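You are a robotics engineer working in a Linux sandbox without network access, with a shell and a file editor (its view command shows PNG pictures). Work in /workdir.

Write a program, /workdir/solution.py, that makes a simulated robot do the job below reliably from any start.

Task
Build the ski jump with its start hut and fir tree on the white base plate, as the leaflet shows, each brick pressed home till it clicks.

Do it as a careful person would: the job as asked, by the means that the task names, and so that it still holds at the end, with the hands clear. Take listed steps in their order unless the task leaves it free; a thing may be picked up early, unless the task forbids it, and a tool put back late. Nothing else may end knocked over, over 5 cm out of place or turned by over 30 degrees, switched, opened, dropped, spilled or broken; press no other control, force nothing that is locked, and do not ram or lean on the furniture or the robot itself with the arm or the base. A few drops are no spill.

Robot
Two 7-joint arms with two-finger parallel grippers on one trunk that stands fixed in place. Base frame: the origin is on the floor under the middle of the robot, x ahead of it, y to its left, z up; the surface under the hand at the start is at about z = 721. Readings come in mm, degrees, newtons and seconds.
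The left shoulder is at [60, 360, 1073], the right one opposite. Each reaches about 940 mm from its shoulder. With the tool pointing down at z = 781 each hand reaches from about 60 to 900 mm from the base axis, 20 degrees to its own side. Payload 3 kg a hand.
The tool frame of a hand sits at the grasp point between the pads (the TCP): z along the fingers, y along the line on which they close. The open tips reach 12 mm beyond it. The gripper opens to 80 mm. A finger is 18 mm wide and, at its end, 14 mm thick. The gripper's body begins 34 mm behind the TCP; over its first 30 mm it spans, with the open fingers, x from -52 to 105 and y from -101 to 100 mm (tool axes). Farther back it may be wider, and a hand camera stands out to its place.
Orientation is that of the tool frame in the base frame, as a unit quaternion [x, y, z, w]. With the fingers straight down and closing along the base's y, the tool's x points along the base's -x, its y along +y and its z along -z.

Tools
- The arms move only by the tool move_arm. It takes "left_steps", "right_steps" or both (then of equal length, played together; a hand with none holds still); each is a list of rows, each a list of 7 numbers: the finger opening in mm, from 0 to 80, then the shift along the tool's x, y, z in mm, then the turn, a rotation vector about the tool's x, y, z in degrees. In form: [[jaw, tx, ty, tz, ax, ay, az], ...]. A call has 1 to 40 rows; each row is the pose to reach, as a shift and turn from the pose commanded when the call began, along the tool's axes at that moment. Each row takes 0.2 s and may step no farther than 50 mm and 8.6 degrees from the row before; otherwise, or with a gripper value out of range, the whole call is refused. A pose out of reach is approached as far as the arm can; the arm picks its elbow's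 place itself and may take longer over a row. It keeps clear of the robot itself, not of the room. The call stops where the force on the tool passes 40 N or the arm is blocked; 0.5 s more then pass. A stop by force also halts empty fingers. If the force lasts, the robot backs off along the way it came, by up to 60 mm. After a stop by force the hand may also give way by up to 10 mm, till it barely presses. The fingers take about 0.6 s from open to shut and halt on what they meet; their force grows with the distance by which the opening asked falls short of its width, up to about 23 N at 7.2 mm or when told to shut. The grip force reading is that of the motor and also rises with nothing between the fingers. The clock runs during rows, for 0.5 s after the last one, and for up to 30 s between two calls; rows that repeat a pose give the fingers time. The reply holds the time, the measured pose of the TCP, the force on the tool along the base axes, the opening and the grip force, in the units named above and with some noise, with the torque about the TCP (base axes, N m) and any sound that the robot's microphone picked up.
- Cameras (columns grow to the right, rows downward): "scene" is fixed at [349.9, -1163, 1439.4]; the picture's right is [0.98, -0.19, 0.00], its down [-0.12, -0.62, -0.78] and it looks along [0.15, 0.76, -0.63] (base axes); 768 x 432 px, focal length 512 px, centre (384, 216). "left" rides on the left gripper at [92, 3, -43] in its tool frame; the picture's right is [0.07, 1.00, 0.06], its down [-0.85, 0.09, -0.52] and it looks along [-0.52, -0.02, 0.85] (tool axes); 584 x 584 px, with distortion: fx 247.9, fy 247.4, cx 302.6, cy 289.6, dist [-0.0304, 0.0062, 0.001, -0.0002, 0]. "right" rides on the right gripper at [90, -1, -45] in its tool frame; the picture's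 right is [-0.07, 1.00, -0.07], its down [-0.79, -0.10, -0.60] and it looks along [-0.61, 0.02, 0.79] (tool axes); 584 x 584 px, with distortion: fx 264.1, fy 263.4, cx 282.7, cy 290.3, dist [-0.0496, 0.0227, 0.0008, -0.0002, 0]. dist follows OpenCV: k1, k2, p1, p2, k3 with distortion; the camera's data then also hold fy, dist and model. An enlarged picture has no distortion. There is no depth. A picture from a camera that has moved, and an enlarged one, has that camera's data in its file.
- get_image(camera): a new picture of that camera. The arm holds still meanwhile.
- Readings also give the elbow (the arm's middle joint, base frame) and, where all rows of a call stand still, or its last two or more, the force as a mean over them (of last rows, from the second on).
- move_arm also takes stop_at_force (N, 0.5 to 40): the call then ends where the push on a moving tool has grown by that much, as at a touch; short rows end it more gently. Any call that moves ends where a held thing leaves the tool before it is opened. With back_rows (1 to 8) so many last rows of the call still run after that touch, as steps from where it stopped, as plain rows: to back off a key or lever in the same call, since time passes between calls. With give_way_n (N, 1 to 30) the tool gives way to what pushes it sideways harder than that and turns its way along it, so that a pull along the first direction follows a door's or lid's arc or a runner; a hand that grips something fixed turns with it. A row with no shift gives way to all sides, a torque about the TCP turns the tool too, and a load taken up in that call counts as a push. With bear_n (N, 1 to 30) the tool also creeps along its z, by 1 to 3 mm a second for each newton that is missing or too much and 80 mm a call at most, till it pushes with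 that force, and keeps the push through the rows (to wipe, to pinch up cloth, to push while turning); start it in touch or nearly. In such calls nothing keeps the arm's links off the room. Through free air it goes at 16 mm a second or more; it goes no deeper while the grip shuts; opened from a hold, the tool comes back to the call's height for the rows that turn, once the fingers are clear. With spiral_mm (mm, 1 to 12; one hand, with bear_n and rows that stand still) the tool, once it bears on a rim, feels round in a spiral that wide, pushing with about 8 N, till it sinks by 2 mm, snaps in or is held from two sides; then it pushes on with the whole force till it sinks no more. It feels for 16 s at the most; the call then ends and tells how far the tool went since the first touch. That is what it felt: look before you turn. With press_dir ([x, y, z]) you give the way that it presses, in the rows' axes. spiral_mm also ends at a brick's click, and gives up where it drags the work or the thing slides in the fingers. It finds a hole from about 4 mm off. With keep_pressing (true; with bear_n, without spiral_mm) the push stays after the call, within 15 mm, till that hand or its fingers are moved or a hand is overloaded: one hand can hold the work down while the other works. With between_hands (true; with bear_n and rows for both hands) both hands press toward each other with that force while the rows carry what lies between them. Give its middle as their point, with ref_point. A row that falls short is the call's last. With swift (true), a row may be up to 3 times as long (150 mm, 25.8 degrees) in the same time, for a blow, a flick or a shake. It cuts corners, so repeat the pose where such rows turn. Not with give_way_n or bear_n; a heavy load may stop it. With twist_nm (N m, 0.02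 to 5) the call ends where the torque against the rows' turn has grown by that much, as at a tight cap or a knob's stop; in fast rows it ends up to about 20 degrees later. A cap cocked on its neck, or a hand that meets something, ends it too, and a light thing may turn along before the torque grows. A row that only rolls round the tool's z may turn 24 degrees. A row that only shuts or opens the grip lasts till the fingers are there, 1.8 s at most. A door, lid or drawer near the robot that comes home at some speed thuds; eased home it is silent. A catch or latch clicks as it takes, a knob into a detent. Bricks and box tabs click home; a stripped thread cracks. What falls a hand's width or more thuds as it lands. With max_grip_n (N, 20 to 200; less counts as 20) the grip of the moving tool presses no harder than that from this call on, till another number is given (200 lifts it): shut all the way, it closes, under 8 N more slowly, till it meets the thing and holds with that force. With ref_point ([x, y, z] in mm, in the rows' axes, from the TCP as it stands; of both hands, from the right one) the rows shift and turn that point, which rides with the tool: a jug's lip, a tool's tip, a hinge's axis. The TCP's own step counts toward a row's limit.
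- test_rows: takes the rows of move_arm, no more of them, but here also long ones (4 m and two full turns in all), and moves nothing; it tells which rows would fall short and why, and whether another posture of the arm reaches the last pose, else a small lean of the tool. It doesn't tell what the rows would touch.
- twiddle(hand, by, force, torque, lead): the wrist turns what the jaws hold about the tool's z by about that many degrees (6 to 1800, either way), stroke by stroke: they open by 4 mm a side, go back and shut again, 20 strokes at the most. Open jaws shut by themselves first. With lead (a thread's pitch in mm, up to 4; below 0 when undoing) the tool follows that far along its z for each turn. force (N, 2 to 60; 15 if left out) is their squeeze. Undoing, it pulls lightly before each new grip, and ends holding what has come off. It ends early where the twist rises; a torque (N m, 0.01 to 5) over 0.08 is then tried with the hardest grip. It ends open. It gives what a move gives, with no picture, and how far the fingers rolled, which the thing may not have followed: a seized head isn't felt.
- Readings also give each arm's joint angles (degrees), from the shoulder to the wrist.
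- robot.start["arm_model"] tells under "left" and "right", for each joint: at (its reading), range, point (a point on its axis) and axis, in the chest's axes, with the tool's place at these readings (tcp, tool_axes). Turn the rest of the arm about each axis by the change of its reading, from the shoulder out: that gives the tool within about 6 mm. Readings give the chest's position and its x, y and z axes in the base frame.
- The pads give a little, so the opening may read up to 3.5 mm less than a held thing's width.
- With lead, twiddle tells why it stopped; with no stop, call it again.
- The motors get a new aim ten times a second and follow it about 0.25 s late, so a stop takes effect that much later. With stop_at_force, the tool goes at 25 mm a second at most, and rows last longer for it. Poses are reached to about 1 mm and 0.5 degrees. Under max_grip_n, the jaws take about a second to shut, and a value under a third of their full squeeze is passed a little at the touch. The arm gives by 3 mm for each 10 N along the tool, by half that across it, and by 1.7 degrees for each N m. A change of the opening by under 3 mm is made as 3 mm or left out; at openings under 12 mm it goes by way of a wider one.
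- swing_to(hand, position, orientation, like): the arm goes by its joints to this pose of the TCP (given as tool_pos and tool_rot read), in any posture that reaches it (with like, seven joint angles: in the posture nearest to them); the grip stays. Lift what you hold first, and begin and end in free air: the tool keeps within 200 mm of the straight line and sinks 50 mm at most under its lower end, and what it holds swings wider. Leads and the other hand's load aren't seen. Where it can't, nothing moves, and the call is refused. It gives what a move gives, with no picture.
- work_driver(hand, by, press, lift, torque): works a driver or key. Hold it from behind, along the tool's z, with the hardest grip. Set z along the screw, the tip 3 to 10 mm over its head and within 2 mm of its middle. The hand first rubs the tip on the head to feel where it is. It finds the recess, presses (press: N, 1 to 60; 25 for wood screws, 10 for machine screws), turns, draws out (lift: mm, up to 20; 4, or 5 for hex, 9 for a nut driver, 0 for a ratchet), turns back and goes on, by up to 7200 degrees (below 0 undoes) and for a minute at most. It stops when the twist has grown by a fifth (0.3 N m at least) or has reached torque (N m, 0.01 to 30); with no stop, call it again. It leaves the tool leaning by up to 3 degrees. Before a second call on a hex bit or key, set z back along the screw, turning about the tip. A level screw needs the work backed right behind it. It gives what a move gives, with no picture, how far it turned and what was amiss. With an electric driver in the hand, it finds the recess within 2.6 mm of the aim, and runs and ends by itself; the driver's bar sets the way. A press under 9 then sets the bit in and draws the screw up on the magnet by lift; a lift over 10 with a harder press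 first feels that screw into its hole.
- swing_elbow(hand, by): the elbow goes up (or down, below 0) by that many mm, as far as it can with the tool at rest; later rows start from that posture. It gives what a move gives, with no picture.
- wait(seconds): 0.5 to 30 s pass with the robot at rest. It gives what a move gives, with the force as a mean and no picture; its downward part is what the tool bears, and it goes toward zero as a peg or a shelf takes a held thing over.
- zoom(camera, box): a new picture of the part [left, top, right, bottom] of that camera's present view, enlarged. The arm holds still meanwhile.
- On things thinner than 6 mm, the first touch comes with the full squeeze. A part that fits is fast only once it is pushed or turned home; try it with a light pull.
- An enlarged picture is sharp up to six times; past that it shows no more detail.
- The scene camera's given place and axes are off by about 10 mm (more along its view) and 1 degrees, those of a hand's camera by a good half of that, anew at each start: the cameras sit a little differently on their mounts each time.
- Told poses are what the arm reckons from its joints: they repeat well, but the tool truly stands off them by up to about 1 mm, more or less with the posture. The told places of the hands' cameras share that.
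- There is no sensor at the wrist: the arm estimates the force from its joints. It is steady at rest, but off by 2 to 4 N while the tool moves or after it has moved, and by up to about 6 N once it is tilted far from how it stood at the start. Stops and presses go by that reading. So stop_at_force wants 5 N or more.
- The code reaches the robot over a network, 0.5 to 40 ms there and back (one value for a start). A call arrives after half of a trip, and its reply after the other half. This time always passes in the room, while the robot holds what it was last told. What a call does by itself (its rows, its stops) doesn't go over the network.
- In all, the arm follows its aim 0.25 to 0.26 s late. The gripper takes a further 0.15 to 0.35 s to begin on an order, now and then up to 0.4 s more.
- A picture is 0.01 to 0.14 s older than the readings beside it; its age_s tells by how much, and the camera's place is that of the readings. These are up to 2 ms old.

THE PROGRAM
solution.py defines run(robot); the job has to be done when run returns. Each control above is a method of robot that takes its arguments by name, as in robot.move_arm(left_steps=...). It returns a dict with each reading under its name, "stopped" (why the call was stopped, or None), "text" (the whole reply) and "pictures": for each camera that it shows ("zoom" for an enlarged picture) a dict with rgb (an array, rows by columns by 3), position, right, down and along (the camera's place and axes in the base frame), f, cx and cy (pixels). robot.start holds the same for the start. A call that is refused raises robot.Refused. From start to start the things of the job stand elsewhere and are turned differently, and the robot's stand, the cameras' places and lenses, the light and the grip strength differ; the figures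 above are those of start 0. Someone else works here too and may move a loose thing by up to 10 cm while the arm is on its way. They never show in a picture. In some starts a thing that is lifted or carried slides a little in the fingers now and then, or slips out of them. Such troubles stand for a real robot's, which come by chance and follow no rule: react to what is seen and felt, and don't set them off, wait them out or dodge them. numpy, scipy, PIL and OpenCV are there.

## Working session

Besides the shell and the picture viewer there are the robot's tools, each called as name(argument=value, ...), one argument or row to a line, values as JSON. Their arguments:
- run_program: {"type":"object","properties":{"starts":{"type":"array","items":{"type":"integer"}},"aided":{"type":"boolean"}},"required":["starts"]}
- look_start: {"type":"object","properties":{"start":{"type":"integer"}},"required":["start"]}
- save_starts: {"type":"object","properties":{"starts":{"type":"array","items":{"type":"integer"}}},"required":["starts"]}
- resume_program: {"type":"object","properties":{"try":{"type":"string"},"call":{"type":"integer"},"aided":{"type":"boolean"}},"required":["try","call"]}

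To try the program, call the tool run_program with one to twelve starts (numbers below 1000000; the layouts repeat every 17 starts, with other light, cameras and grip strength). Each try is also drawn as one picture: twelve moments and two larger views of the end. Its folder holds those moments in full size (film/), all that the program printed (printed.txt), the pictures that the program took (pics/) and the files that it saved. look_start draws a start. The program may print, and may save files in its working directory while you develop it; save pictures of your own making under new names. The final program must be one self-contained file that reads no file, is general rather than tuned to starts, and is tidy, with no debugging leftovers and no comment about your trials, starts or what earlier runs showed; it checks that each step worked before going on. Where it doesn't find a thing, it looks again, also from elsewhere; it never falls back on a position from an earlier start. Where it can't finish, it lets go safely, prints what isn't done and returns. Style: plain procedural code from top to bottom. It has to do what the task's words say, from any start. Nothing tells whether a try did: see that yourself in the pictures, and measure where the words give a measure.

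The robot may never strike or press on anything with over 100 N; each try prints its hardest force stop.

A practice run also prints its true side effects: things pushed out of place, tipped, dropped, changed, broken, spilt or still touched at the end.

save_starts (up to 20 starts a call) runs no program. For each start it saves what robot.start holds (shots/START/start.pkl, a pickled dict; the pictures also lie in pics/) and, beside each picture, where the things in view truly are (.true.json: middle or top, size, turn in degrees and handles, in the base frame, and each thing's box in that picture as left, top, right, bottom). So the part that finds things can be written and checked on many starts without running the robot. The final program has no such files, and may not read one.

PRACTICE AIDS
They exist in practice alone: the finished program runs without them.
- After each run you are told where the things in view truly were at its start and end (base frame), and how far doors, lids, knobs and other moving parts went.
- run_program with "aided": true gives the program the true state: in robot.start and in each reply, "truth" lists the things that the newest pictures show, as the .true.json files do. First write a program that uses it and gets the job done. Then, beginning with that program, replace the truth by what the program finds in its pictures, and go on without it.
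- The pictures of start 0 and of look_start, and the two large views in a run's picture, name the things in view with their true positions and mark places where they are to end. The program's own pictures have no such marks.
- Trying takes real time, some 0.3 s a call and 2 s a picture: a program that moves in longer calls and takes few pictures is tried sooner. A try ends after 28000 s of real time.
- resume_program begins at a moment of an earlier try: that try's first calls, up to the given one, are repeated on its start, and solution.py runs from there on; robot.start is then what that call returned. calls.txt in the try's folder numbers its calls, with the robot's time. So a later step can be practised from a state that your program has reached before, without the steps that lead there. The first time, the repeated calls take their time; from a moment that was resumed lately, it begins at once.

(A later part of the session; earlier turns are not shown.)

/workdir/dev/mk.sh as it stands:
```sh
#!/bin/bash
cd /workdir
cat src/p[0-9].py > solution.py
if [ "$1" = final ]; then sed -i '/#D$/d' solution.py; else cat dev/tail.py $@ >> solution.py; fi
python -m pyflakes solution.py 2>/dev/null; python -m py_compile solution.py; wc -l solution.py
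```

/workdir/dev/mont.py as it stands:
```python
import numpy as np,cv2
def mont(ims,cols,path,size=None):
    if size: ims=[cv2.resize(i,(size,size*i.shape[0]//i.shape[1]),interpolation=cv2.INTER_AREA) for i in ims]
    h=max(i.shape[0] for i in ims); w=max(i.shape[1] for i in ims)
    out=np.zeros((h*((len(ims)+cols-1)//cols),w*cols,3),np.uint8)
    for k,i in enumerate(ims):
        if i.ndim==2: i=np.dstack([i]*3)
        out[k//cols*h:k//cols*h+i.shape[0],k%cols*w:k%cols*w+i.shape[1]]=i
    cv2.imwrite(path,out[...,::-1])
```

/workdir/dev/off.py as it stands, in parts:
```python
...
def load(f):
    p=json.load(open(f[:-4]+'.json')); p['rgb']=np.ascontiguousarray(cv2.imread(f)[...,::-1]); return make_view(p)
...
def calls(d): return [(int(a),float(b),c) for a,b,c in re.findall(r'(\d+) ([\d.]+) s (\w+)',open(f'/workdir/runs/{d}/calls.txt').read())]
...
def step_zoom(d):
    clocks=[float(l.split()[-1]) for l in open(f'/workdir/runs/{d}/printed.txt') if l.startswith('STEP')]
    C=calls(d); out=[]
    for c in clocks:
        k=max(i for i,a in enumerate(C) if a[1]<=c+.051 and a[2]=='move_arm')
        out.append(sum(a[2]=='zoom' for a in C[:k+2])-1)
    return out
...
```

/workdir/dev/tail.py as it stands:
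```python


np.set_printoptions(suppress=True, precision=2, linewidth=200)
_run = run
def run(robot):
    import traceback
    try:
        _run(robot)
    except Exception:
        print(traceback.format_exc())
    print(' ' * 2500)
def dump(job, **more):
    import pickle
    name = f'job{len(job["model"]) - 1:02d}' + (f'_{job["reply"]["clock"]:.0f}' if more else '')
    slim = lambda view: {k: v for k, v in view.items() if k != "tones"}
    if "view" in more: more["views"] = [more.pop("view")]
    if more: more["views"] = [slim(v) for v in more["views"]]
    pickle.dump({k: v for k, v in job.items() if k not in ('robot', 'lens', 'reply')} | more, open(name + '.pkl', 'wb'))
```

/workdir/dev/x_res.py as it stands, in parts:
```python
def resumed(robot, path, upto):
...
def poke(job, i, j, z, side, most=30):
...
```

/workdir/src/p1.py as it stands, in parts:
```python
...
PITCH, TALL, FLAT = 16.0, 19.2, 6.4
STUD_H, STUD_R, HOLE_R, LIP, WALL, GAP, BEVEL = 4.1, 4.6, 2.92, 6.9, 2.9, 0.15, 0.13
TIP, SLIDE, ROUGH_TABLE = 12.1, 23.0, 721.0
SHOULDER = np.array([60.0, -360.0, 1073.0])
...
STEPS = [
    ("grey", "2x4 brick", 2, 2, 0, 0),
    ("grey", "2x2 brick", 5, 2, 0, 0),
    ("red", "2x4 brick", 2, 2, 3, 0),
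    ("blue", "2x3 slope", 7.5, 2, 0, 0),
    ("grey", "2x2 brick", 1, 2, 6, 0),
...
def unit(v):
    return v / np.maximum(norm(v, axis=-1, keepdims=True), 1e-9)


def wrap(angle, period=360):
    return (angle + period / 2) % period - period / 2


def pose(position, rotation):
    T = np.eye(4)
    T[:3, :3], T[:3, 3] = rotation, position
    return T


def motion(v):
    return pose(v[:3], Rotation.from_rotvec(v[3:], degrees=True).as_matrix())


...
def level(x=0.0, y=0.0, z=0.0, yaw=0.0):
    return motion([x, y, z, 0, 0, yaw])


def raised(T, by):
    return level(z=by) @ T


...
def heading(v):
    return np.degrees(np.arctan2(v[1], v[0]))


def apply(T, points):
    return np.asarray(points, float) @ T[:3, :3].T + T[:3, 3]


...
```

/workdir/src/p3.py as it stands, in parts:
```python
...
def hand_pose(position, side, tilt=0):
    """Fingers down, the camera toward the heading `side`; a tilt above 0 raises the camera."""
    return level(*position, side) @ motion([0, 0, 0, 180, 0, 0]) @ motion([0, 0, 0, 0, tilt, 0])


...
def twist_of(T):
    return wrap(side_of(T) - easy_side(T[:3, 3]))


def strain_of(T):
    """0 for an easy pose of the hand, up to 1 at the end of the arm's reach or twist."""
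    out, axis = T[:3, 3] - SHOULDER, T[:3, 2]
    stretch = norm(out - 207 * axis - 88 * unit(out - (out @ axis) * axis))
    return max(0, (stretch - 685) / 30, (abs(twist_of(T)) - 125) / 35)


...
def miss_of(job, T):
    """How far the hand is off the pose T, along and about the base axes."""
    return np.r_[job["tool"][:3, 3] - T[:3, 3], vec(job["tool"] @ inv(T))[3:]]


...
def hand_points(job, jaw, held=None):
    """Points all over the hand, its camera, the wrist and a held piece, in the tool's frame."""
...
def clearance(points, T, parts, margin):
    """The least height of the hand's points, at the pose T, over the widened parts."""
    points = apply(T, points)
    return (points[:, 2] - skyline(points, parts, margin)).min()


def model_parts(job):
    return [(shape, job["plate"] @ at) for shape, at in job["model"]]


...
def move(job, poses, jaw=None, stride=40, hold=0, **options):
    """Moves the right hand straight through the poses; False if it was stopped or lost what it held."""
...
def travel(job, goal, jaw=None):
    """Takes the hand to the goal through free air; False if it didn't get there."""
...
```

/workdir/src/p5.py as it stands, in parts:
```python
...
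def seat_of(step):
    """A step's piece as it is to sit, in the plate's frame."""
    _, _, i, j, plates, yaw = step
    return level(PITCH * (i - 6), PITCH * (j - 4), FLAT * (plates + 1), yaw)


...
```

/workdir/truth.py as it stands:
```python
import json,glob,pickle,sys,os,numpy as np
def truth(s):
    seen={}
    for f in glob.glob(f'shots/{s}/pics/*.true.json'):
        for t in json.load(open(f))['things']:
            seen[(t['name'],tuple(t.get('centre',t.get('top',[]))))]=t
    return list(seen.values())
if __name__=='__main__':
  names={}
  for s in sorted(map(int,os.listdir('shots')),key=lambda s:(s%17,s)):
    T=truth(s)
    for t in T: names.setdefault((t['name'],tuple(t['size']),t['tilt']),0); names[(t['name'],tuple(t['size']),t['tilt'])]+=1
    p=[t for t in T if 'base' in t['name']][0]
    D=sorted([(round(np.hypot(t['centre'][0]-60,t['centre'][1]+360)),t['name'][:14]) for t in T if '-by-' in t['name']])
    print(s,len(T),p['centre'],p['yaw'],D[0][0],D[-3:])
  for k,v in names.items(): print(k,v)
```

```bash
cd /workdir && python - <<'E'
exec(open('dev/off.py').read())
st=pickle.load(open('shots/0/start.pkl','rb')); am=st['arm_model']['right']
print({k:(v if k!='joints' else '') for k,v in am.items()} if isinstance(am,dict) else am)
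J=am['joints'] if 'joints' in am else None
for j in J: print(j)
E
```

```text
{'at': [-5.65, -42.84, -0.21, 160.32, -0.22, 62.53, -5.72], 'range': [[-164.0, 164.0], [-99.0, 99.0], [-164.0, 164.0], [6.0, 174.0], [-164.0, 164.0], [-33.0, 179.0], [-209.0, 119.0]], 'point': [[60.0, -360.0, 0.0], [60.0, -360.0, 0.0], [-153.8, -338.8, 231.7], [-93.7, -345.1, 287.8], [283.2, -383.1, 183.8], [283.2, -383.1, 183.8], [370.7, -392.0, 76.8]], 'axis': [[0.0, 0.0, 1.0], [0.0984, 0.9951, 0.0], [-0.6766, 0.0669, 0.7333], [0.1011, 0.9949, 0.0025], [0.8827, -0.0885, -0.4615], [0.0994, 0.9951, -0.0009], [-0.0003, -0.0009, -1.0]], 'slides': [False, False, False, False, False, False, False], 'tcp': [370.7, -392.1, -23.2], 'tool_axes': [[-1.0, -0.0003, 0.0003], [-0.0003, 1.0, -0.0009], [-0.0003, -0.0009, -1.0]]}Traceback (most recent call last):
  File "<stdin>", line 5, in <module>
TypeError: 'NoneType' object is not iterable
```

```bash
cd /workdir && cat > dev/wr.py <<'E'
exec(open('dev/off.py').read())
st=pickle.load(open('shots/0/start.pkl','rb')); am=st['arm_model']['right']
P=np.array(am['point'])+[0,0,1073];A=unit(np.array(am['axis']))
def fk(q):
    M=np.eye(4);Ms=[]
    for p,a,d in zip(P,A,np.array(q)-am['at']):
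        M=M@level(*p)@motion(np.r_[0,0,0,a*d])@level(*-p);Ms.append(M)
    T=M@pose(np.array(am['tcp'])+[0,0,1073],np.array(am['tool_axes']).T)
    return T,apply(Ms[4],P[5]),-Ms[4][:3,:3]@A[5]
def est(T,k):
    out,axis=(T[:3,3]-SHOULDER)*[1,1,k],T[:3,2]
    left=unit(np.cross(out,axis)); return T[:3,3]-207*axis-88*np.cross(axis,left),left
low=lambda w,l:min(w[2]+s*l[2] for s in(-56,130))-52*np.sqrt(1-l[2]**2)
if __name__=='__main__':
  R=[]
  for f in glob.glob('runs/0[23]*/printed.txt'):
    for l in open(f):
        if l.startswith('     at ['):
            q=[float(x) for x in re.findall(r'\[([^\]]*)\]',l)[-1].split()]
            if len(q)!=7: continue
            T,w,lf=fk(q)
            if T[2,2]>-.85 and T[2,3]<900:
                o=unit((T[:3,3]-SHOULDER)*[1,1,0])
                R.append([np.degrees(np.arccos(-T[2,2])),wrap(heading(T[:,2])-heading(o)),q[2],q[4],q[5],low(w,lf)-T[2,3],*[low(*est(T,k))-T[2,3] for k in(0,.5,1)],*[norm(est(T,k)[0]+130*est(T,k)[1]-w-130*lf) for k in (0,.5,1)]])
  R=np.array(R);print(len(R))
  _,i=np.unique(np.round(R[:,:2]/6),axis=0,return_index=True);R=R[i]
  print(R[np.argsort(R[:,5])][:32].round().astype(int))
  for k in range(3): print(np.percentile(R[:,6+k]-R[:,5],[0,10,50,90,100]),np.percentile(R[:,9+k],[50,90,100]))
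E
python dev/wr.py
```

```text
104
[[  44   26   48  -38   17    4   28   30   33  270  277  286]
 [  49   -4  -23  -11  -32    8    7    4   -1  290  288  284]
 [  73  -12  -52 -160   40   25 -124 -116  -47  187  243  304]
 [  63   88  -22   79   89   35   20   33   45  163  186  206]
 [  45  -27  -28  -12   14   36   -6   -8   -9  286  279  270]
 [  46  -18   -6  -42   13   36   -1   -4   -7  299  296  290]
 [  44  -39  -44   10   22   39   -5   -5   -2  273  264  252]
 [  45  -28  -27  -15   15   40   -4   -6   -6  288  282  272]
 [  35   23   34  -25   23   42   59   59   60  267  272  277]
 [  34   16   33  -35   22   60   62   62   62  276  279  283]
 [  44  -27    9  -68   25   60    0   -2   -3  306  302  296]
 [  55   88  -46   93   96   61   41   52   63  158  180  200]
 [  35    4   30  -46   22   61   64   64   64  287  288  289]
 [  35   -2   10  -28   14   61   65   64   64  284  283  283]
 [  45  -35  -19  -43   19   61   -9   -9   -7  303  298  291]
 [  54  -72  -60   11   16   62  -26   -7   15  290  271  247]
 [  35  -19    3  -30   26   62   43   41   39  285  282  278]
 [  45  -77  -60   21   34   64    7   17   27  267  253  237]
 [  35   12  -23  -59  -28   66   61   60   60  314  314  314]
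 [  54  -68  -61   -7   13   70  -31  -14    6  300  286  268]
 [  50   88  -44   89   90   72   55   66   76  163  184  202]
 [  35  -35   -9  -32   26   75   34   33   33  293  288  282]
 [  60  -57  -64  -23    1   79  -55  -29    2  313  303  283]
 [  35  -41   -4  -38   35   80   32   32   32  293  288  282]
 [  73  -61    0  -89   73   83  -93  -65  -39  308  314  311]
 [  65  -92    9  -66   82   86  -50  -33  -17  313  309  303]
 [  64  -50    0 -105   54   89  -75  -58  -38  312  314  311]
 [  35  -74  -50    8   25   92   42   48   55  274  264  251]
 [  63  -52    7 -105   58   93  -70  -53  -32  312  314  311]
 [  63  -52  -20  -96   44   96  -69  -53  -32  311  314  312]
 [  63  -72  -46  -65   44   97  -58  -36  -13  313  313  307]
 [  45  -98  -36  -11   63   98   24   34   44  287  278  268]]
[-187.16 -163.81  -87.41    0.26   24.31] [293.17 312.95 313.84]
[-187.98 -148.11  -83.48    0.49   26.07] [291.85 313.91 313.93]
[-189.03 -127.54  -72.14    2.45   29.5 ] [291.06 312.   313.82]
```

```bash
cd /workdir && sed -i 's/,-Ms\[4\]/,Ms[4]/; s/\[:32\]/[:22]/' dev/wr.py && python dev/wr.py
```

```text
104
[[  49   -4  -23  -11  -32  -19    7    4   -1   63   58   49]
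 [  46  -18   -6  -42   13   -8   -1   -4   -7   90   79   64]
 [  45  -27  -28  -12   14   -8   -6   -8   -9   54   38   18]
 [  45  -28  -27  -15   15   -4   -4   -6   -6   59   43   23]
 [  44  -39  -44   10   22   -4   -5   -5   -2   24    7   14]
 [  54  -72  -60   11   16    3  -26   -7   15   64   20   22]
 [  45  -35  -19  -43   19    9   -9   -9   -7  102   86   66]
 [  44  -27    9  -68   25   10    0   -2   -3  114  100   81]
 [  45  -77  -60   21   34   12    7   17   27   13   12   37]
 [  54  -68  -61   -7   13   13  -31  -14    6   92   53   14]
 [  44   26   48  -38   17   27   28   30   33   18   34   53]
 [  60  -57  -64  -23    1   31  -55  -29    2  156  101   46]
 [  35   12  -23  -59  -28   33   61   60   60  168  174  182]
 [  35  -19    3  -30   26   34   43   41   39   50   43   35]
 [  35  -35   -9  -32   26   36   34   33   33   70   58   44]
 [  35  -41   -4  -38   35   39   32   32   32   70   58   43]
 [  35   -2   10  -28   14   47   65   64   64   48   47   46]
 [  35  -74  -50    8   25   50   42   48   55   28    7   15]
 [  35    4   30  -46   22   50   64   64   64   55   57   59]
 [  45  -98  -36  -11   63   51   24   34   44   56   35   15]
 [  65  -92    9  -66   82   54  -50  -33  -17  157  128  101]
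 [  64  -50    0 -105   54   58  -75  -58  -38  206  176  142]]
[-186.8  -141.34  -59.11    5.15   28.09] [149.75 263.95 313.73]
[-185.89 -119.84  -47.2     4.68   27.49] [114.18 250.27 300.99]
[-186.95 -104.36  -36.5     9.49   26.9 ] [ 90.9  211.32 272.67]
```

```bash
cd /workdir && awk '/^STEP/{n++} n==16' runs/031_start108/printed.txt | sed 's/  */ /g; s/\. / /g' | cut -c1-130 | grep -v -E "steer|unload" | head -32; awk '/^STEP/{n++} n==9' runs/031_start108/printed.txt | sed 's/  */ /g; s/\. / /g' | cut -c1-130 | grep -E "dab|put|shut"; awk '/^STEP/{n++} n==8' runs/031_start115/printed.txt | sed 's/  */ /g; s/\. / /g' | cut -c1-130 | tail -22 | grep -v " at "
```

```text
STEP ('red', '2x2 slope', 1, 1, 17, -90) 599.1
 take 2x2 slope [ 433.34 -343.74 724.17 -0 -0 -94.26] twist -142 cost 0.28 jaw 45 up [-0.21 0 -0.98]
 at [ 434 -342 794.] off [ 0.8 -0.1 -0.2 -0.3 0.2 0.1] tw -142 [-108 -25 126 156 34 17 81.]
 seen [-0.53 1.06 -0.12 0 0 0.29] 0.63 33 -15
 down [ 0.61 1.21 -0.13 0.24 -0.36 0.16] [ 1.3 -0.1 1.8]
 shut 31.2 21.0 [ 1.1 -0.2 1.8]
 at [ 423 -321 791.] off [ 0.9 0.4 0 0.1 -0 -0.2] tw -81 [-138 -16 151 165 7 -8 38.]
 put down [ 424.25 -322.96 724.17 0 0 -30 ] up 1.0 [-0.21 0 -0.98]
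 in hand [ 1.22 0.54 -0.55 0.6 0.28 1.22] 0.8 1
 at [ 660 -360 1093.] off [ 0.5 0.3 0 0 -0.1 0 ] tw 0 [-69 33 82 103 -34 75 -23.]
 swung [3.8, 8.2, -4.1, 104.7, 0.7, 67.1, -45.4]
 take 2x2 slope [ 424.25 -322.96 724.17 0 0 -30 ] twist 99 cost 1.19 jaw 46 up [ 0 0 -1.]
 at [ 424 -324 791.] off [-0.3 -0.8 -1.3 -0.2 0.1 -0 ] tw 99 [ 3 11 2 161 -4 8 -142.]
 seen [ 1.43 0.9 -0.04 0 0 0.31] 0.65 43 -36
 down [ 0.36 1.3 1.03 -0.25 -0.05 -0.14] [ 1.8 -0.3 0.6]
 shut 31.1 20.6 [ 1.7 -0.5 0.7]
 at [ 468 -427 884.] off [-0.4 -0.7 -0.9 -0.1 0.1 0.4] tw 26 [ -8 -2 -1 154 -0 28 -71.]
 model [ 0.36 0.48 -1.05 -0.21 -0.24 -0.38] 0.56 471 1850
 in hand [-0.63 -0.13 -0.73 -0.02 0.47 -0.05] 0.76 1
 slack 28.9 side -90 twist 25 [-8.0, -1.7, -1.3, 153.7, -0.2, 28.2, -70.9]
 dab [ 0.03 -0.33 3.74 -0.16 0.04 0.19] [-2.2 0 10.1] aim [-0.06 0.11]
 in hand [ 0.23 -0.08 0.05 -0.23 -0.31 0.31] 0.78 1
 dab [-0.07 -0.33 3.74 -0.16 0.04 0.19] [-1.5 0 8.1] aim [-0.08 0.28]
 in hand [-0.05 0 -0.03 0.03 0.07 -0.02] 0.77 1
 dab [-0.17 -0.33 3.74 0.25 0.01 -0.38] [-1.3 0.3 8.2] aim [-0.04 0.44]
 in hand [ 0.01 -0.01 0.02 -0.01 0.03 0.01] 0.78 1
 model [-2.59 -2.37 3.77 -0 -0.02 0.18] 0.18 24 1803
 at [ 606 -389 989.] off [-0.7 -0.3 -0.7 0.1 -0.4 0.4] tw -4 [ -4 9 3 118 -8 60 -35.]
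 refound [-19.6 -4.19 0 0 0 -1.65] 0.61
 at [ 450 -418 884.] off [-0.2 -0.8 -0.2 -0.1 -0.1 0.3] tw 23 [ -7 -5 -1 158 -1 27 -67.]
 model [ 0.67 1.03 -0.01 -0.16 -0.21 -0.47] 0.57 483 1842
 in hand [-0.03 0.12 -0.18 0.33 -0.63 -0.36] 0.74 1
 shut 62.9 21.1 [ 1.2 -0.9 1 ]
 put down [ 723.65 -668.36 724.17 0 0 120 ] up 1.0 [-0.34 0 -0.94]
 shut 46.9 20.6 [ 1.2 -0.8 1.4]
 dab [ 0.45 -0.44 4.59 0.16 0.17 0.17] [-1.5 0.9 12.8] aim [-0.22 -0.03]
 dab [ 0.55 0.26 4.69 0.02 -0.05 0.07] [-2.2 0 10.1] aim [-0.45 0.19]
 dab [-0.35 0.46 4.39 0.06 0.11 0.07] [-1.2 0.4 9.2] aim [-0.72 0.06]
 dab [0.29 0.31 4.38 0.02 0.07 0.05] [-2 0 10.9] aim [-0.29 -0.15]
 dab [ 0.29 0.21 4.28 0.08 -0.03 -0.05] [-1.5 0.2 10.8] aim [-0.44 -0.31]
 dab [ 0.29 0.11 4.28 0.08 -0.03 -0.05] [-2.4 0.6 10.2] aim [-0.58 -0.41]
 dab [-0.08 0.61 2.54 -0.14 -0.14 0.32] [0.3 0 6.6] aim [-0.16 -0.1 ]
 press -5.8 [-0.05 0.41 1.27 -0.02 -0.26 -0.11] [-2.6 -0.5 16 ]
 press -7.6 [-0.05 0.41 1.27 -0.02 -0.26 -0.11] [-4.4 -0.9 21.2]
 press -9.4 [-0.05 0.41 1.27 -0.08 -0.35 -0.11] [-2.9 -1.3 22.8]
 press -11.2 [-0.05 0.41 1.27 -0.08 -0.35 -0.11] [-4.3 -1.5 27.2]
 press -13.0 [ 0.05 0.21 1.17 0.02 -0.41 -0.27] [-4.7 0 31.9]
 press -14.0 [ 0.05 0.21 1.07 0.02 -0.41 -0.27] [-3.3 -0.5 33.6]
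 model [-0.4 -2.29 0.12 0.03 0.01 0.16] 0.75 200 1184
 seated [-1.24 0.22 -0.29 0.28 1.98 0.21] 0.78
 press 3.2 [-0.23 0.74 3.36 0.16 0.04 0.08] [0.5 0.5 0 ]
 press 1.4 [-0.13 0.64 1.16 0.16 0.04 0.08] [-0.3 0.4 0.2]
 press -0.4 [0.07 0.64 0.96 0.16 0.04 0.08] [-0.3 0.3 2.2]
 press -2.2 [ 0.07 0.64 0.86 0.1 -0.06 0.08] [-0.1 -0.5 7.2]
 press -4.0 [-0.03 0.74 0.86 -0.06 -0.1 0.14] [-1.7 -0.7 11.7]
 press -5.8 [-0.03 0.74 0.76 -0.06 -0.1 0.14] [-3.6 -0.7 17.1]
 press -7.6 [ 0.07 0.74 0.76 -0.06 -0.1 0.14] [-4.7 -1 19.5]
 press -9.4 [ 0.07 0.74 0.76 -0.02 -0.26 0.14] [-5.2 1.1 23.6]
 press -11.2 [-0.03 0.74 0.76 -0.08 -0.35 0.14] [-4.3 -0.1 27.8]
 press -13.0 [-0.03 0.74 0.76 0.02 -0.41 0.14] [-3.4 -0.9 31.9]
 press -14.0 [-0.03 0.74 0.66 0.02 -0.41 0.14] [-4.2 -0.7 34.1]
 model [-1.15 -2.27 -0.01 0.03 0.02 0.14] 0.76 201 1193
 seated [-1.35 0.1 -0.62 0.05 2.7 0.04] 0.79
```

```bash
cd /workdir && awk '/^STEP/{n++} n==8' runs/031_start115/printed.txt | sed 's/  */ /g; s/\. / /g' | cut -c1-130 | grep -v " at " | head -24;  awk '/^STEP/{n++} n==9' runs/031_start115/printed.txt | sed 's/  */ /g; s/\. / /g' | cut -c1-130 | grep -E "dab|press|heard|seated|model"; dev/ck 031_start115; awk '/^STEP/{n++} n==6' runs/031_start115/printed.txt | sed 's/  */ /g; s/\. / /g' | cut -c1-130 | grep -E "dab|press|heard|seated|model"
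```

```text
STEP ('blue', '2x3 slope', 3.5, 2, 6, 0) 266.5
 take 2x3 slope [ 544.15 -210.12 713.73 0 0 110.11] twist 48 cost 1.76 jaw 42 up [ 0 0 -1.]
 seen [-0.45 0.28 -0.02 0 0 -0.91] 0.76 54 -3
 down [-1.13 0.08 -0.19 -0.09 0.07 -0.02] [-1.1 -0.3 -0.9]
 shut 30.9 25.2 [-1 -0.4 -0.8]
 model [-0.23 -0.24 0.34 0.05 -0.22 -0.03] 0.81 128 847
 in hand [ 0.43 0.04 -0.37 0.07 -0.22 0.45] 0.89 1
 slack 41.6 side 180 twist -110 [5.0, 21.2, -3.5, 136.8, 3.6, 22.1, 61.5]
 steer [-0.47 0.87 6.22 0.17 0.02 0.29] [-0.5 -0.8 -0.4]
 dab [ 0.23 -0.43 3.42 0.26 -0.04 -0.32] [ 0.7 -1.5 5.7] aim [ 0.24 -0.43]
 press -1.0 [ 0.33 -0.43 3.42 0.32 0.05 -0.32] [-0.2 -1.1 9 ]
 press -2.8 [ 0.33 -0.43 3.32 0.26 -0.04 -0.32] [-1.8 -1.2 13.4]
 press -4.6 [ 0.43 -0.43 3.32 0.26 -0.04 -0.32] [-3.9 -0.7 18 ]
 press -6.4 [ 0.53 -0.33 3.22 0.2 -0.14 -0.32] [-4.5 0.9 23 ]
 press -7.7 [ 0.63 -0.33 3.22 0.24 -0.3 -0.22] [-3.2 0.2 24.5]
 press -8.4 [ 0.63 -0.33 3.22 0.24 -0.3 -0.32] [-3.6 0.1 26.3]
 unload [ 0.7 -0.6 -0.6]
 model [-1.17 -1.28 -0.47 -0.03 -0.15 0.12] 0.78 175 1127
 seated [0.05 0.22 3.42 0.8 0.79 0.16] 0.85
 press 3.2 [-0.59 0.8 4.27 0.06 0.1 0.04] [-0.1 -0.1 1.7]
 press 1.4 [-0.69 1.1 3.77 -0 0 -0.12] [-1.8 0.1 6.9]
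 press -0.4 [-0.79 1 3.67 0.1 -0.06 0.04] [-2.4 1.3 9.4]
 press -2.2 [-0.49 1 3.37 -0 0 0.04] [-3.9 -1.8 12.2]
 press -4.0 [-0.49 1.1 2.87 -0.02 -0.26 0.04] [-2.9 -0.1 16.1]
 model [ 0.2 0.26 0.09 0.03 -0.14 0.13] 0.79 147 847
 dab [ 0.43 0.17 3.44 0.01 -0.12 -0.01] [-1.1 -0.9 3.4] aim [ 0.33 -0.49]
 press -0.5 [ 0.43 0.17 2.94 0.04 -0.28 -0.01] [-0.9 -1 8.1]
 model [-0.29 0.49 0.03 0.09 0.09 0.17] 0.67 171 1033
 seated [ 0.14 0.11 2.82 -0.28 -0.06 -0.03] 0.88
 press 3.2 [-0.15 1.05 3.84 0.23 -0.28 0.06] [-0.2 -0.8 1.1]
 press 1.4 [-0.15 0.85 3.84 0.23 -0.28 0.22] [-0.4 0.9 4.2]
 press -0.4 [ 0.05 0.95 3.74 0.14 -0.22 0.06] [-3.2 -1 9.9]
 press -2.2 [-0.05 0.85 3.44 0.27 -0.43 0.06] [-1.2 0.2 12.9]
 press -4.0 [-0.15 0.65 3.04 0.27 -0.43 0.06] [-1.7 0.1 15.2]
 heard click
 press -5.8 [-0.25 0.95 0.84 0.18 -0.37 0.06] [-1.5 0.9 14 ]
 model [-0.32 -0.44 -0.21 0.07 0.09 0.21] 0.66 178 955
 seated [ 0.12 0.08 -0.2 -0.65 -0.12 -0.09] 0.87
031_start115 0:-0.2(-0.4 .8) 1:-0.3(-0.4 .66) 2:1.5(-0.4 .75) 3:-0.0(-0.6 .87) 4:-0.2(-0.4 .8) 5:0.2(-1.0 .7) 6:0.6(-0.7 .97) 7:(-0.6 .79) 8:0.8(-0.2 .87) 9:0.2(-0.4 .89) 10:-0.0(-0.5 .81) 11:-0.0(-0.4 .82) 12:-0.2(-0.8 .75) 13:thudLOST,0.1(-0.3 .7) 14:-0.5(-0.6 .83) 15:thudLOST,-0.3(-0.1 .75) 16:1.1(-0.5 .78) 17:0.1(0.3 .77) 18:-0.3(-0.6 .74)
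 model [ 0.25 0.26 -0.29 -0.01 0.04 -0.04] 0.73 165 900
 dab [-0.04 0.19 3.52 -0.2 -0.01 0.1 ] [-1.3 -0.4 5.2] aim [ 0.17 -0.14]
 press -1.0 [ 0.06 0.19 3.32 -0.2 -0.01 0.1 ] [-1 -0.6 9 ]
 press -2.8 [ 0.06 0.19 3.12 -0.26 -0.11 0.1 ] [-2.5 -0.6 13.6]
 press -4.6 [ 0.06 0.29 2.72 -0.26 -0.11 0.1 ] [-3.5 -0.6 16.3]
 heard click
 press -6.4 [ 0.16 -0.01 0.22 -0.26 -0.11 0.1 ] [-2.2 1 15.3]
 model [-0.55 -0.44 0.11 -0.03 0.07 -0.07] 0.69 171 1128
 seated [-0.76 -0.15 -1.02 -0.02 2.7 -0.95] 0.7
```

```bash
cd /workdir && python - <<'E'
import glob,re
n=0
for d in sorted(glob.glob('runs/0[123]*')):
    t=open(d+'/printed.txt').read()
    S=t.split('\nSTEP ')[1:]
    for k,s in enumerate(S):
        if k==len(S)-1 and 'are built' not in s: continue
        n+=1
        c=sum(l.count('click') for l in s.split('\n') if 'heard' in l);p=sum(l.count('pop') for l in s.split('\n') if 'heard' in l)
        if c-p!=1: print(d[5:],k,c,p,end='; ')
print(n)
E
cat dev/x_res.py; grep -n -E " 30[0-9]\.| 31[0-9]\.| 32[0-9]\." runs/031_start115/calls.txt | tr '\n' ';' | sed 's/[0-9]*://g; s/ s / /g; s/move_arm/m/g'; grep STEP runs/031_start115/printed.txt | sed -n 8,10p; head -c 900 shots/0/pics/000_scene.true.json
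```

```text
022_start10 14 1 1; 022_start12 10 1 1; 025_start15 10 2 3; 025_start15 11 1 1; 025_start15 13 2 0; 030_start102 10 1 2; 031_start115 7 0 0; 031_start118 9 1 1; 680

def resumed(robot, path, upto):
    import pickle
    job = pickle.load(open('/workdir/runs/' + path, 'rb'))
    r = robot.get_image(camera="right")
    job.update(robot=robot, reply=robot.start, tool=measured(robot.start), aim=measured(robot.start), lens=r["pictures"]["right"],
               jaw=robot.start["right_opening"], held=None)
    job["model"] = job["model"][:1] + [(SHAPES[s[1]], seat_of(s)) for s in STEPS[:upto]]
    return job

def poke(job, i, j, z, side, most=30):
    T = job["plate"] @ level(PITCH * (i - 6), PITCH * (j - 4), z, side) @ hand_pose([0, 0, TIP], 0)
    print("POKE", i, j, z, round(twist_of(T)), clearance(hand_points(job, 0), T, model_parts(job), 1))
    if strain_of(T) > 1: T = T @ level(yaw=180)
    travel(job, raised(T, 25), 0)
    move(job, [raised(T, 3)], stride=5, hold=1)
    rest = job["force"]
    while (job["force"] - rest)[2] < most and job["aim"][2, 3] > T[2, 3] - 14 and miss_of(job, T)[2] > -2:
        move(job, [raised(job["aim"], -1.2)])
        print("    ", miss_of(job, T)[:3], job["force"] - rest)
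    move(job, [raised(T, 0)], hold=1)
    move(job, [raised(T, 25)], stride=10)
229 300.4 m;230 301.1 m;231 301.9 m;232 302.6 m;233 303.3 m;234 304.0 m;235 304.8 m;236 305.5 m;237 306.8 m;238 308.3 m;239 308.4 zoom;240 309.9 m;241 311.4 m;242 312.1 m;243 312.9 m;244 313.6 m;245 314.3 m;246 315.0 m;247 315.8 m;248 316.5 m;249 317.2 m;250 317.9 m;251 318.6 m;252 319.4 m;253 320.9 m;254 322.2 m;255 322.2 zoom;256 324.2 m;257 325.8 m;258 326.5 m;259 327.2 m;260 327.9 m;261 328.7 m;262 329.4 m;STEP ('blue', '2x3 slope', 3.5, 2, 6, 0) 266.5
STEP ('yellow', '3x4 plate', 1.5, 2, 9, 90) 336.6
STEP ('orange', '2x2 slope', 11, 2, 0, 180) 370.2
{"time_s": 0.0, "things": [{"name": "white base plate", "centre": [567.0, -448.0, 727.0], "size": [192.0, 128.0, 11.0], "yaw": 130.0, "tilt": 0, "foot_top_z": [721.0, 732.0], "box": [362, 227, 478, 306]}, {"name": "grey two-by-four brick", "centre": [541.0, -629.0, 733.0], "size": [64.0, 32.0, 23.0], "yaw": 136.0, "tilt": 0, "foot_top_z": [721.0, 745.0], "box": [411, 317, 454, 353]}, {"name": "grey two-by-two brick", "centre": [401.0, -418.0, 733.0], "size": [32.0, 32.0, 23.0], "yaw": 82.0, "tilt": 0, "foot_top_z": [721.0, 745.0], "box": [326, 253, 343, 272]}, {"name": "blue two-by-three sloped brick", "centre": [388.0, -249.0, 733.0], "size": [48.0, 32.0, 23.0], "yaw": -58.0, "tilt": 0, "foot_top_z": [721.0, 745.0], "box": [306, 201, 331, 223]}, {"name": "red two-by-four brick", "centre": [648.0, -668.0, 733.0], "size": [64.0, 32.0, 23.0], "yaw": -125.0, "tilt": 0, "foot_top_z": [721.0,
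```

```bash
cd /workdir && g(){ awk "/^STEP/{n++} n==$2+1" runs/$1/printed.txt | sed 's/  */ /g; s/\. / /g' | cut -c1-110 | grep -E "STEP|dab|press|heard|seated|unload|steer|STOP"; }; g 031_start118 9; g 030_start102 10; g 030_start102 11; g 030_start102 13;  g 022_start10 14 | head -14
```

```text
STEP ('orange', '2x2 slope', 11, 2, 0, 180) 330.5
 steer [ 1.11 -0.27 6.86 0.03 -0.45 0.12] [ 0.5 -0.4 -0.9]
 heard pop
 dab [ 0.11 0.33 3.36 0.03 -0.45 0.12] [-0.8 0.4 4 ] aim [-0.56 0.14]
 press -1.0 [ 0.21 0.33 3.26 0.03 -0.45 0.12] [-2.3 0.9 7.8]
 press -2.8 [ 0.31 0.33 3.06 0.09 -0.61 0.12] [-1.7 0 11 ]
 press -4.6 [ 0.31 0.13 1.86 0.03 -0.45 0.12] [-2.9 0.3 12.1]
 heard click
 press -6.4 [ 0.51 0.33 0.36 -0.12 -0.51 0.12] [-3.5 1.1 12.7]
 unload [-1.1 0.9 -1.1]
 seated [-0.81 -0 -0.71 -0.14 -0.26 -0.02] 0.72
STEP ('red', 'window', 1, 3.5, 10, 0) 347.9
 steer [-0.34 0.48 5.65 0.12 -0.01 0.05] [ 1.2 -1 0.2]
 heard pop, pop
 dab [-0.34 -0.02 3.65 0.05 -0.15 -0.1 ] [-0.1 -0.3 7.2] aim [ 0.17 -0.24]
 dab [-0.04 -0.12 3.65 0.05 -0.15 -0.1 ] [0.5 0.4 4.5] aim [ 0.34 -0.23]
 dab [ 0.06 -0.12 3.55 0.05 -0.15 0.05] [-0.3 1.2 6.5] aim [ 0.37 -0.17]
 press -1.0 [-0 -0.15 0.54 -0.22 0.21 0.11] [-0.9 1.6 2.2]
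 heard click
 press -2.8 [-0 -0.05 -0.46 -0.22 0.21 0.11] [1.8 1 3.7]
 unload [1.5 1.3 1.9]
 seated [-0.09 0.39 -0.35 0.35 -0.09 0.14] 0.85
STEP ('red', 'window', 1, 0.5, 10, 0) 374.0
 steer [-0.1 -0.01 5.25 -0.17 0.13 -0.12] [ 2.4 -0.2 -2.2]
 heard click
 dab [ 0.2 0.19 1.45 -0.17 0.13 -0.12] [1 1.1 2.9] aim [0.05 0.01]
 unload [ 2 0.9 -0.6]
 seated [ 0.24 -1.3 1.42 -1.7 0.13 0.36] 0.76
STEP ('black', '2x4 plate', 1, 2, 16, 90) 418.2
 steer [-0.34 -0.51 5.89 -0.01 -0.22 0.18] [ 0 0.1 -0.8]
 dab [ 0.26 -0.11 3.09 -0.16 -0.15 0.18] [-1.4 1.5 6.9] aim [0.17 0.25]
 press -1.0 [ 0.16 -0.11 2.29 -0.05 -0.11 0.18] [1.7 0.4 9.8]
 heard click
 press -2.8 [ 0.46 0.29 0.59 0.06 -0.07 0.07] [1.2 1.6 9.9]
 unload [ 2.1 1.2 -0.1]
 seated [ 0.43 -0.13 0.78 0.15 -0.07 0.05] 0.75
STEP ('red', '2x2 slope', 1, 3, 17, 90) 604.5
 steer [ 1.62 0.27 5.53 0.18 -0.56 -0.12] [-0.3 0.2 0.4]
 dab [ 0.82 -0.03 4.23 -0.03 0.22 -0.12] [-2.3 -0.3 8.2] aim [-0.81 -0.13]
 dab [ 0.92 0.47 3.43 0.06 0.01 -0.12] [-1.9 0.4 6.4] aim [-1.22 -0.12]
 press -0.9 [ 0.83 0.3 3.39 -0.07 -0.05 -0.25] [0 0.5 7.4]
 press -2.7 [ 0.93 0.4 1.69 -0.07 -0.05 -0.25] [-1.1 0.6 9.1]
 heard click
 press -4.5 [ 0.93 0.4 0.49 -0.07 -0.05 -0.25] [-0.3 -0.2 9.6]
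 unload [-1.3 0 -0.2]
 heard pop
 seated [ 1.63 0.32 -0.16 -0.13 -1.8 0.43] 0.79
```

```bash
cd /workdir && cat > dev/cn <<'E'
#!/usr/bin/env python
import sys,re
d,k=sys.argv[1],int(sys.argv[2])
c=[float(l.split()[-1]) for l in open(f'/workdir/runs/{d}/printed.txt') if l.startswith('STEP')][k]
C=[(int(a),float(b),x) for a,b,x in re.findall(r'(\d+) ([\d.]+) s (\w+)',open(f'/workdir/runs/{d}/calls.txt').read())]
print(max(a for a in C if a[1]<=c+.051 and a[2]=='move_arm'))
E
chmod +x dev/cn; dev/cn 031_start118 10; dev/cn 031_start115 8; dev/cn 030_start102 12
cat >> dev/x_res.py <<'E'

def pull(job, step, side, tip, width, dx=0):
    T = job["plate"] @ seat_of(step) @ level(yaw=side) @ hand_pose([dx, 0, TIP + tip], 0)
    if strain_of(T) > 1: T = T @ level(yaw=180)
    print("PULL", step, clearance(hand_points(job, width + 8), T, model_parts(job), 1))
    travel(job, raised(T, 35), width + 8)
    move(job, [T], stride=5, hold=1, stop_at_force=8)
    move(job, [T], 0, hold=1)
    rest = job["force"]
    for k in range(1, 9):
        move(job, [raised(T, 1.2 * k)], hold=1)
        print("    ", miss_of(job, T)[:3], job["force"] - rest, job["reply"]["right_opening"])
    r = job["robot"].get_image(camera="scene")
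    for t in r["truth"]:
        if norm(np.array(t["centre"][:2]) - job["plate"][:2, 3]) < 120: print("     ", t["name"][:24], t["foot_top_z"], t["tilt"])
    return T
E
cat > dev/x_a.py <<'E'

def run(robot):
    job = resumed(robot, "031_start118/job10.pkl", 10)
    poke(job, 9.5, 2, 2 * FLAT, 90, 15)
    poke(job, 11.5, 2, FLAT + TALL + STUD_H, 0, 15)
    poke(job, 7.5, 2, FLAT + 16, 90, 15)
    poke(job, 1.5, 2, 11 * FLAT + STUD_H, 90, 15)
E
dev/mk.sh dev/x_res.py dev/x_a.py
```

```text
(271, 354.0, 'move_arm')
(270, 336.6, 'move_arm')
(295, 394.1, 'move_arm')
1525 solution.py
```

resume_program(
  try="031_start118",
  call=271,
  aided=true,
)

```text
start 118: the program ran to its end; ended at 449 s after 108 calls; force stops 4, the hardest at 42 N; side effects: none; picture: runs/032_start118/film.png
truly, at the start (base frame, mm): white base plate middle [615.0, -345.0, 735.0], turned 130.0 degrees; grey two-by-four brick middle [366.0, -122.0, 741.0], turned 113.0 degrees; grey two-by-two brick middle [482.0, -354.0, 741.0], turned 138.0 degrees; blue two-by-three sloped brick middle [559.0, -196.0, 741.0], turned -47.0 degrees; red two-by-four brick middle [728.0, -771.0, 741.0], turned -65.0 degrees; blue two-by-three sloped brick middle [517.0, -517.0, 741.0], turned 95.0 degrees; grey two-by-two brick middle [702.0, -671.0, 741.0], turned 120.0 degrees; blue two-by-three sloped brick middle [585.0, -658.0, 741.0], turned -63.0 degrees; blue one-by-two building tile middle [301.0, -213.0, 732.0], turned -23.0 degrees; orange two-by-two sloped brick middle [755.0, -704.0, 741.0], turned 132.0 degrees; yellow three-by-four building plate middle [750.0, -571.0, 735.0], turned -60.0 degrees; red one-by-two window frame middle [624.0, -554.0, 751.0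], turned -51.0 degrees; red one-by-two window frame middle [442.0, -133.0, 751.0], turned 116.0 degrees; black two-by-four building plate middle [278.0, -129.0, 735.0], turned -35.0 degrees; brown two-by-two brick middle [397.0, -199.0, 741.0], turned -46.0 degrees; red two-by-two sloped brick middle [368.0, -279.0, 741.0], turned 86.0 degrees
truly, at the end (base frame, mm): white base plate middle [611.0, -340.0, 735.0], turned 129.0 degrees; grey two-by-four brick middle [545.0, -311.0, 747.0], turned -51.0 degrees; grey two-by-two brick middle [535.0, -299.0, 786.0], turned -50.0 degrees; blue two-by-three sloped brick middle [561.0, -329.0, 786.0], turned -51.0 degrees; red two-by-four brick middle [545.0, -311.0, 767.0], turned 130.0 degrees; blue two-by-three sloped brick middle [581.0, -354.0, 767.0], turned -50.0 degrees; grey two-by-two brick middle [576.0, -348.0, 747.0], turned 129.0 degrees; blue two-by-three sloped brick middle [601.0, -379.0, 747.0], turned -50.0 degrees; blue one-by-two building tile middle [622.0, -404.0, 739.0], turned 40.0 degrees; orange two-by-two sloped brick middle [637.0, -422.0, 747.0], turned 129.0 degrees; yellow three-by-four building plate middle [540.0, -305.0, 799.0], turned -140.0 degrees; red one-by-two window frame middle [624.0, -554.0, 751.0], turned -51.0 degrees; red one-by-two window frame middle [442.0, -133.0, 751.0], turned 116.0 degrees; black two-by-four building plate middle [278.0, -129.0, 735.0], turned -35.0 degrees; brown two-by-two brick middle [397.0, -199.0, 741.0], turned -46.0 degrees; red two-by-two sloped brick middle [368.0, -279.0, 741.0], turned 86.0 degrees
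.3  4.5]
     [ 5.15 -0.95 11.4 ] [-3.7  0.9  6.3]
     [ 5.15 -0.95 11.4 ] [-3.   0.4  8.1]
     [ 5.15 -0.95 11.4 ] [-3.9  0.3 10.4]
   STOP 411.1 stopped in row 1 (right hand): the force on the tool passed its limit at 40 N (the readings are from after the stop); the commanded pose is now the measured one [ 611.6 -385.3  774.4] [-0.7  0.1  2.9]
     [ 6.65 -2.05 11.3 ] [  2.8   0.8 -19.9]
     [ 6.35 -1.55 11.4 ] [  2.2   0.3 -16.1]
     [ 6.35 -1.55 11.3 ] [  1.5   0.1 -14. ]
     [ 6.45 -1.65 11.3 ] [  0.6   0.1 -11.2]
     [ 6.45 -1.65 11.3 ] [-0.2  0.1 -8.8]
     [ 6.55 -1.75 11.2 ] [-1.1  0.  -6.5]
     [ 6.55 -1.75 11.1 ] [-2.5  0.  -2.4]
     [ 6.65 -1.75 11.1 ] [-3.5 -0.2  0.2]
     [ 6.65 -1.85 11.  ] [-4.1 -0.3  2.6]
     [ 6.75 -1.85 11.  ] [-5.  -0.3  4.9]
     [ 6.75 -1.85 10.9 ] [-5.9 -0.4  7.3]
     [ 6.85 -1.95 10.9 ] [-6.7 -0.5  9.8]
     [ 6.85 -1.95 10.9 ] [-7.6 -0.6 12.2]
   STOP 420.5 stopped in row 1 (right hand): the force on the tool passed its limit at 40 N (the readings are from after the stop); the commanded pose is now the measured one [ 612.2 -385.8  770.8] [0.2 0.4 0.5]
     [ 7.25 -2.55  7.7 ] [  3.7   1.1 -22.3]
     [ 7.25 -2.55  8.9 ] [  3.3   1.5 -22.8]
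     [ 7.35 -2.65  7.7 ] [  2.9   0.8 -23.3]
     [ 7.25 -2.45  6.7 ] [  3.5   0.  -22.6]
     [ 7.45 -2.65  5.1 ] [  3.8   0.5 -22.4]
     [ 7.05 -2.45  4.  ] [  3.9   1.3 -23. ]
     [ 7.15 -2.25  3.5 ] [  3.    1.8 -21.1]
     [ 7.35 -2.45  3.4 ] [  2.2   1.7 -18.1]
     [ 7.35 -2.45  3.4 ] [  1.3   1.5 -15.8]
     [ 7.45 -2.45  3.3 ] [  0.4   1.4 -13.6]
     [ 7.65 -2.55  3.3 ] [ -0.2   1.4 -11.2]
     [ 7.55 -2.45  3.2 ] [ 0.2  0.2 -7.8]
     [ 7.55 -2.45  3.1 ] [-0.9  0.  -5.3]
     [ 7.65 -2.45  3.1 ] [-1.7  0.  -3.2]
     [ 7.65 -2.55  3.1 ] [-2.9 -0.1 -0.5]
     [ 7.75 -2.55  3.  ] [-3.8 -0.1  1.8]
     [ 7.95 -2.45  3.2 ] [-4.5 -0.1  3.9]
     [ 8.35 -2.45  3.1 ] [-5.7 -0.2  7.9]
     [ 8.65 -2.55  2.9 ] [-5.  -0.9  9.3]
     [ 9.15 -1.65  3.1 ] [-3.7  1.  10.5]
POKE 1.5 2 74.5 169 0.0
     at [ 543. -308.  842.] off [-0.2  1.1  1.6  0.1 -0.2  0. ] tw -11 [-18.  16.  23. 140. -13.  26. -24.]
     [-0.36  1.23  3.4 ] [-1.   0.7 -0.5]
     [-0.26  1.33  2.1 ] [ 0.7  0.2 -0.6]
     [-0.36  1.23  1.2 ] [ 0.9  0.2 -0.7]
     [-0.26  1.13  1.  ] [-0.2  0.3  2.4]
     [-0.26  1.13  1.  ] [-1.2  0.2  5. ]
     [-0.26  1.13  1.  ] [-2.   0.   7.5]
     [-0.16  1.13  0.9 ] [-3.5 -0.3 12. ]
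     [-0.06  1.13  0.9 ] [-4.4 -0.5 14.8]
     [0.14 1.13 0.9 ] [-5.2 -0.7 17.3]
```

```bash
cd /workdir && grep -n -E "heard|POKE" runs/032_start118/printed.txt; sed 's/  */ /g' runs/032_start118/printed.txt | head -26 | cut -c1-100
```

```text
1:POKE 9.5 2 12.8 180 -5.815772870662613
10:POKE 11.5 2 29.700000000000003 92 1.1368683772161603e-13
20:POKE 7.5 2 22.4 177 -12.745368916797474
91:POKE 1.5 2 74.5 169 0.0
POKE 9.5 2 12.8 180 -5.815772870662613
 at [ 626. -408. 778.] off [ 0.5 0. 0. 0.1 0.4 -0.1] tw 0 [-21. 34. 15. 121. -18. 28. -32.]
 [0.65 0.63 4.4 ] [-1.4 0.2 2.7]
 [0.75 0.63 4.2 ] [-2.4 -0.2 4.8]
 [0.75 0.43 4.3 ] [-0.6 -0.1 6.4]
 [0.75 0.43 4.2 ] [-1.4 0.2 8. ]
 [0.75 0.43 4.1 ] [-2.6 0.1 10.8]
 [0.75 0.43 4.1 ] [-3.7 0.3 13. ]
 [0.85 0.43 4. ] [-4.8 0.5 15.3]
POKE 11.5 2 29.700000000000003 92 1.1368683772161603e-13
 at [ 646. -432. 796.] off [ 0.1 0.5 0.5 0.1 0.2 -0.1] tw 92 [ -40. 39. 32. 116. -35. 36. -114.]
 [-0.15 0.6 2.4 ] [ 0.5 -1. -0.8]
 [-0.15 0.4 1.2 ] [ 0.6 -1.1 1. ]
 [-0.05 0.4 1.2 ] [-0.4 -1. 4.5]
 [0.05 0.4 1.2 ] [-1. -0.8 6.3]
 [0.25 0.4 1.2 ] [-2. -0.9 8.8]
 [0.55 0.6 1.2 ] [-2.4 -1.1 11. ]
 [0.55 0.6 1.2 ] [-2.5 0.5 13. ]
 [0.65 0.5 1.2 ] [-3.3 0.5 15.2]
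POKE 7.5 2 22.4 177 -12.745368916797474
 at [ 606. -383. 788.] off [ 0.5 0.6 0.3 0.1 0.3 -0.3] tw -3 [-21. 30. 17. 126. -19. 26. -29.]
 [ 1.15 0.35 13. ] [-0.9 0.1 2.4]
 [ 1.15 0.35 12.9 ] [-1.5 -0.1 4.7]
 [ 1.15 0.35 12.9 ] [-2.4 0. 7.1]
 [ 1.15 0.35 12.8 ] [-3.4 -0.1 9.5]
 [ 1.15 0.35 12.8 ] [-4.2 -0.2 12.1]
```

```bash
cd /workdir && python - <<'E'
s=open('dev/x_res.py').read()
s=s.replace('def poke(job, i, j, z, side, most=30):','def poke(job, i, j, z, side, most=30, tilt=0):')
s=s.replace('''@ hand_pose([0, 0, TIP], 0)
    print("POKE"''','''@ hand_pose([0, 0, 0], 0)
    if abs(twist_of(T)) > 100: T = T @ level(yaw=180)
    T = T @ motion([0, 0, 0, 0, tilt, 0]) @ level(9 * np.sign(tilt), 0, -TIP)
    print("POKE"''').replace('''    if strain_of(T) > 1: T = T @ level(yaw=180)
    travel(job, raised(T, 25), 0)''','''    travel(job, raised(T, 25), 0)''').replace('and miss_of(job, T)[2] > -2:','and miss_of(job, T)[2] > -2 and not job["reply"]["stopped"]:')
s=s.replace('print("    ", miss_of(job, T)[:3], job["force"] - rest)\n    move(job, [raised(T, 0)], hold=1)','print(round(miss_of(job, T)[2], 1), round((job["force"] - rest)[2]), end=" | ")\n    move(job, [raised(T, 0)], hold=1)')
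open('dev/x_res.py','w').write(s)
E
cat > dev/x_a.py <<'E'

def run(robot):
    job = resumed(robot, "031_start118/job10.pkl", 10)
    poke(job, 9.5, 2, 2 * FLAT, 0, 15, 20)
    print(" " * 2500)
E
dev/mk.sh dev/x_res.py dev/x_a.py
```

```text
1524 solution.py
```

resume_program(
  try="031_start118",
  call=271,
  aided=true,
)

```text
start 118: the program ran to its end; ended at 370 s after 13 calls; force stops 0; side effects: the hand isn't clear of jump; picture: runs/033_start118/film.png
truly, at the start (base frame, mm): white base plate middle [615.0, -345.0, 735.0], turned 130.0 degrees; grey two-by-four brick middle [366.0, -122.0, 741.0], turned 113.0 degrees; grey two-by-two brick middle [482.0, -354.0, 741.0], turned 138.0 degrees; blue two-by-three sloped brick middle [559.0, -196.0, 741.0], turned -47.0 degrees; red two-by-four brick middle [728.0, -771.0, 741.0], turned -65.0 degrees; blue two-by-three sloped brick middle [517.0, -517.0, 741.0], turned 95.0 degrees; grey two-by-two brick middle [702.0, -671.0, 741.0], turned 120.0 degrees; blue two-by-three sloped brick middle [585.0, -658.0, 741.0], turned -63.0 degrees; blue one-by-two building tile middle [301.0, -213.0, 732.0], turned -23.0 degrees; orange two-by-two sloped brick middle [755.0, -704.0, 741.0], turned 132.0 degrees; yellow three-by-four building plate middle [750.0, -571.0, 735.0], turned -60.0 degrees; red one-by-two window frame middle [624.0, -554.0, 751.0], turned -51.0 degrees; red one-by-two window frame middle [442.0, -133.0, 751.0], turned 116.0 degrees; black two-by-four building plate middle [278.0, -129.0, 735.0], turned -35.0 degrees; brown two-by-two brick middle [397.0, -199.0, 741.0], turned -46.0 degrees; red two-by-two sloped brick middle [368.0, -279.0, 741.0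], turned 86.0 degrees
truly, at the end (base frame, mm): white base plate middle [615.0, -346.0, 735.0], turned 130.0 degrees; grey two-by-four brick middle [549.0, -317.0, 747.0], turned -50.0 degrees; grey two-by-two brick middle [539.0, -305.0, 786.0], turned -50.0 degrees; blue two-by-three sloped brick middle [565.0, -335.0, 786.0], turned -50.0 degrees; red two-by-four brick middle [549.0, -317.0, 767.0], turned 130.0 degrees; blue two-by-three sloped brick middle [585.0, -360.0, 767.0], turned -50.0 degrees; blue two-by-three sloped brick middle [606.0, -385.0, 747.0], turned -50.0 degrees; blue one-by-two building tile middle [626.0, -409.0, 739.0], turned 40.0 degrees; orange two-by-two sloped brick middle [641.0, -428.0, 747.0], turned 130.0 degrees; yellow three-by-four building plate middle [544.0, -311.0, 799.0], turned -140.0 degrees; red one-by-two window frame middle [624.0, -554.0, 751.0], turned -51.0 degrees; red one-by-two window frame middle [442.0, -133.0, 751.0], turned 116.0 degrees; black two-by-four building plate middle [278.0, -129.0, 735.0], turned -35.0 degrees; brown two-by-two brick middle [397.0, -199.0, 741.0], turned -46.0 degrees; red two-by-two sloped brick middle [368.0, -279.0, 741.0], turned 86.0 degrees; red two-by-two sloped brick middle [425.0, -24.0, 741.0], turned -22.0 degrees
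```

```bash
cd /workdir && sed 's/  */ /g' runs/033_start118/printed.txt | head -26 | cut -c1-300
```

```text
POKE 9.5 2 12.8 90 -1.9211103691601465
 at [ 628. -410. 781.] off [-0. 0.8 0.6 0.1 0.2 -0.1] tw 90 [-18. 32. 10. 123. -64. 20. -79.]
1.9 1 | 1.4 2 | 1.2 3 | 1.1 7 | 1.0 10 | heard click
1.0 12 | 0.9 14 | 0.9 16 | 
```

```bash
cd /workdir && cat > dev/x_a.py <<'E'

def run(robot):
    job = resumed(robot, "031_start115/job08.pkl", 8)
    T = pull(job, STEPS[7], 0, 6.9, 32)
    print(" " * 2500)
E
dev/mk.sh dev/x_res.py dev/x_a.py
```

```text
1524 solution.py
```

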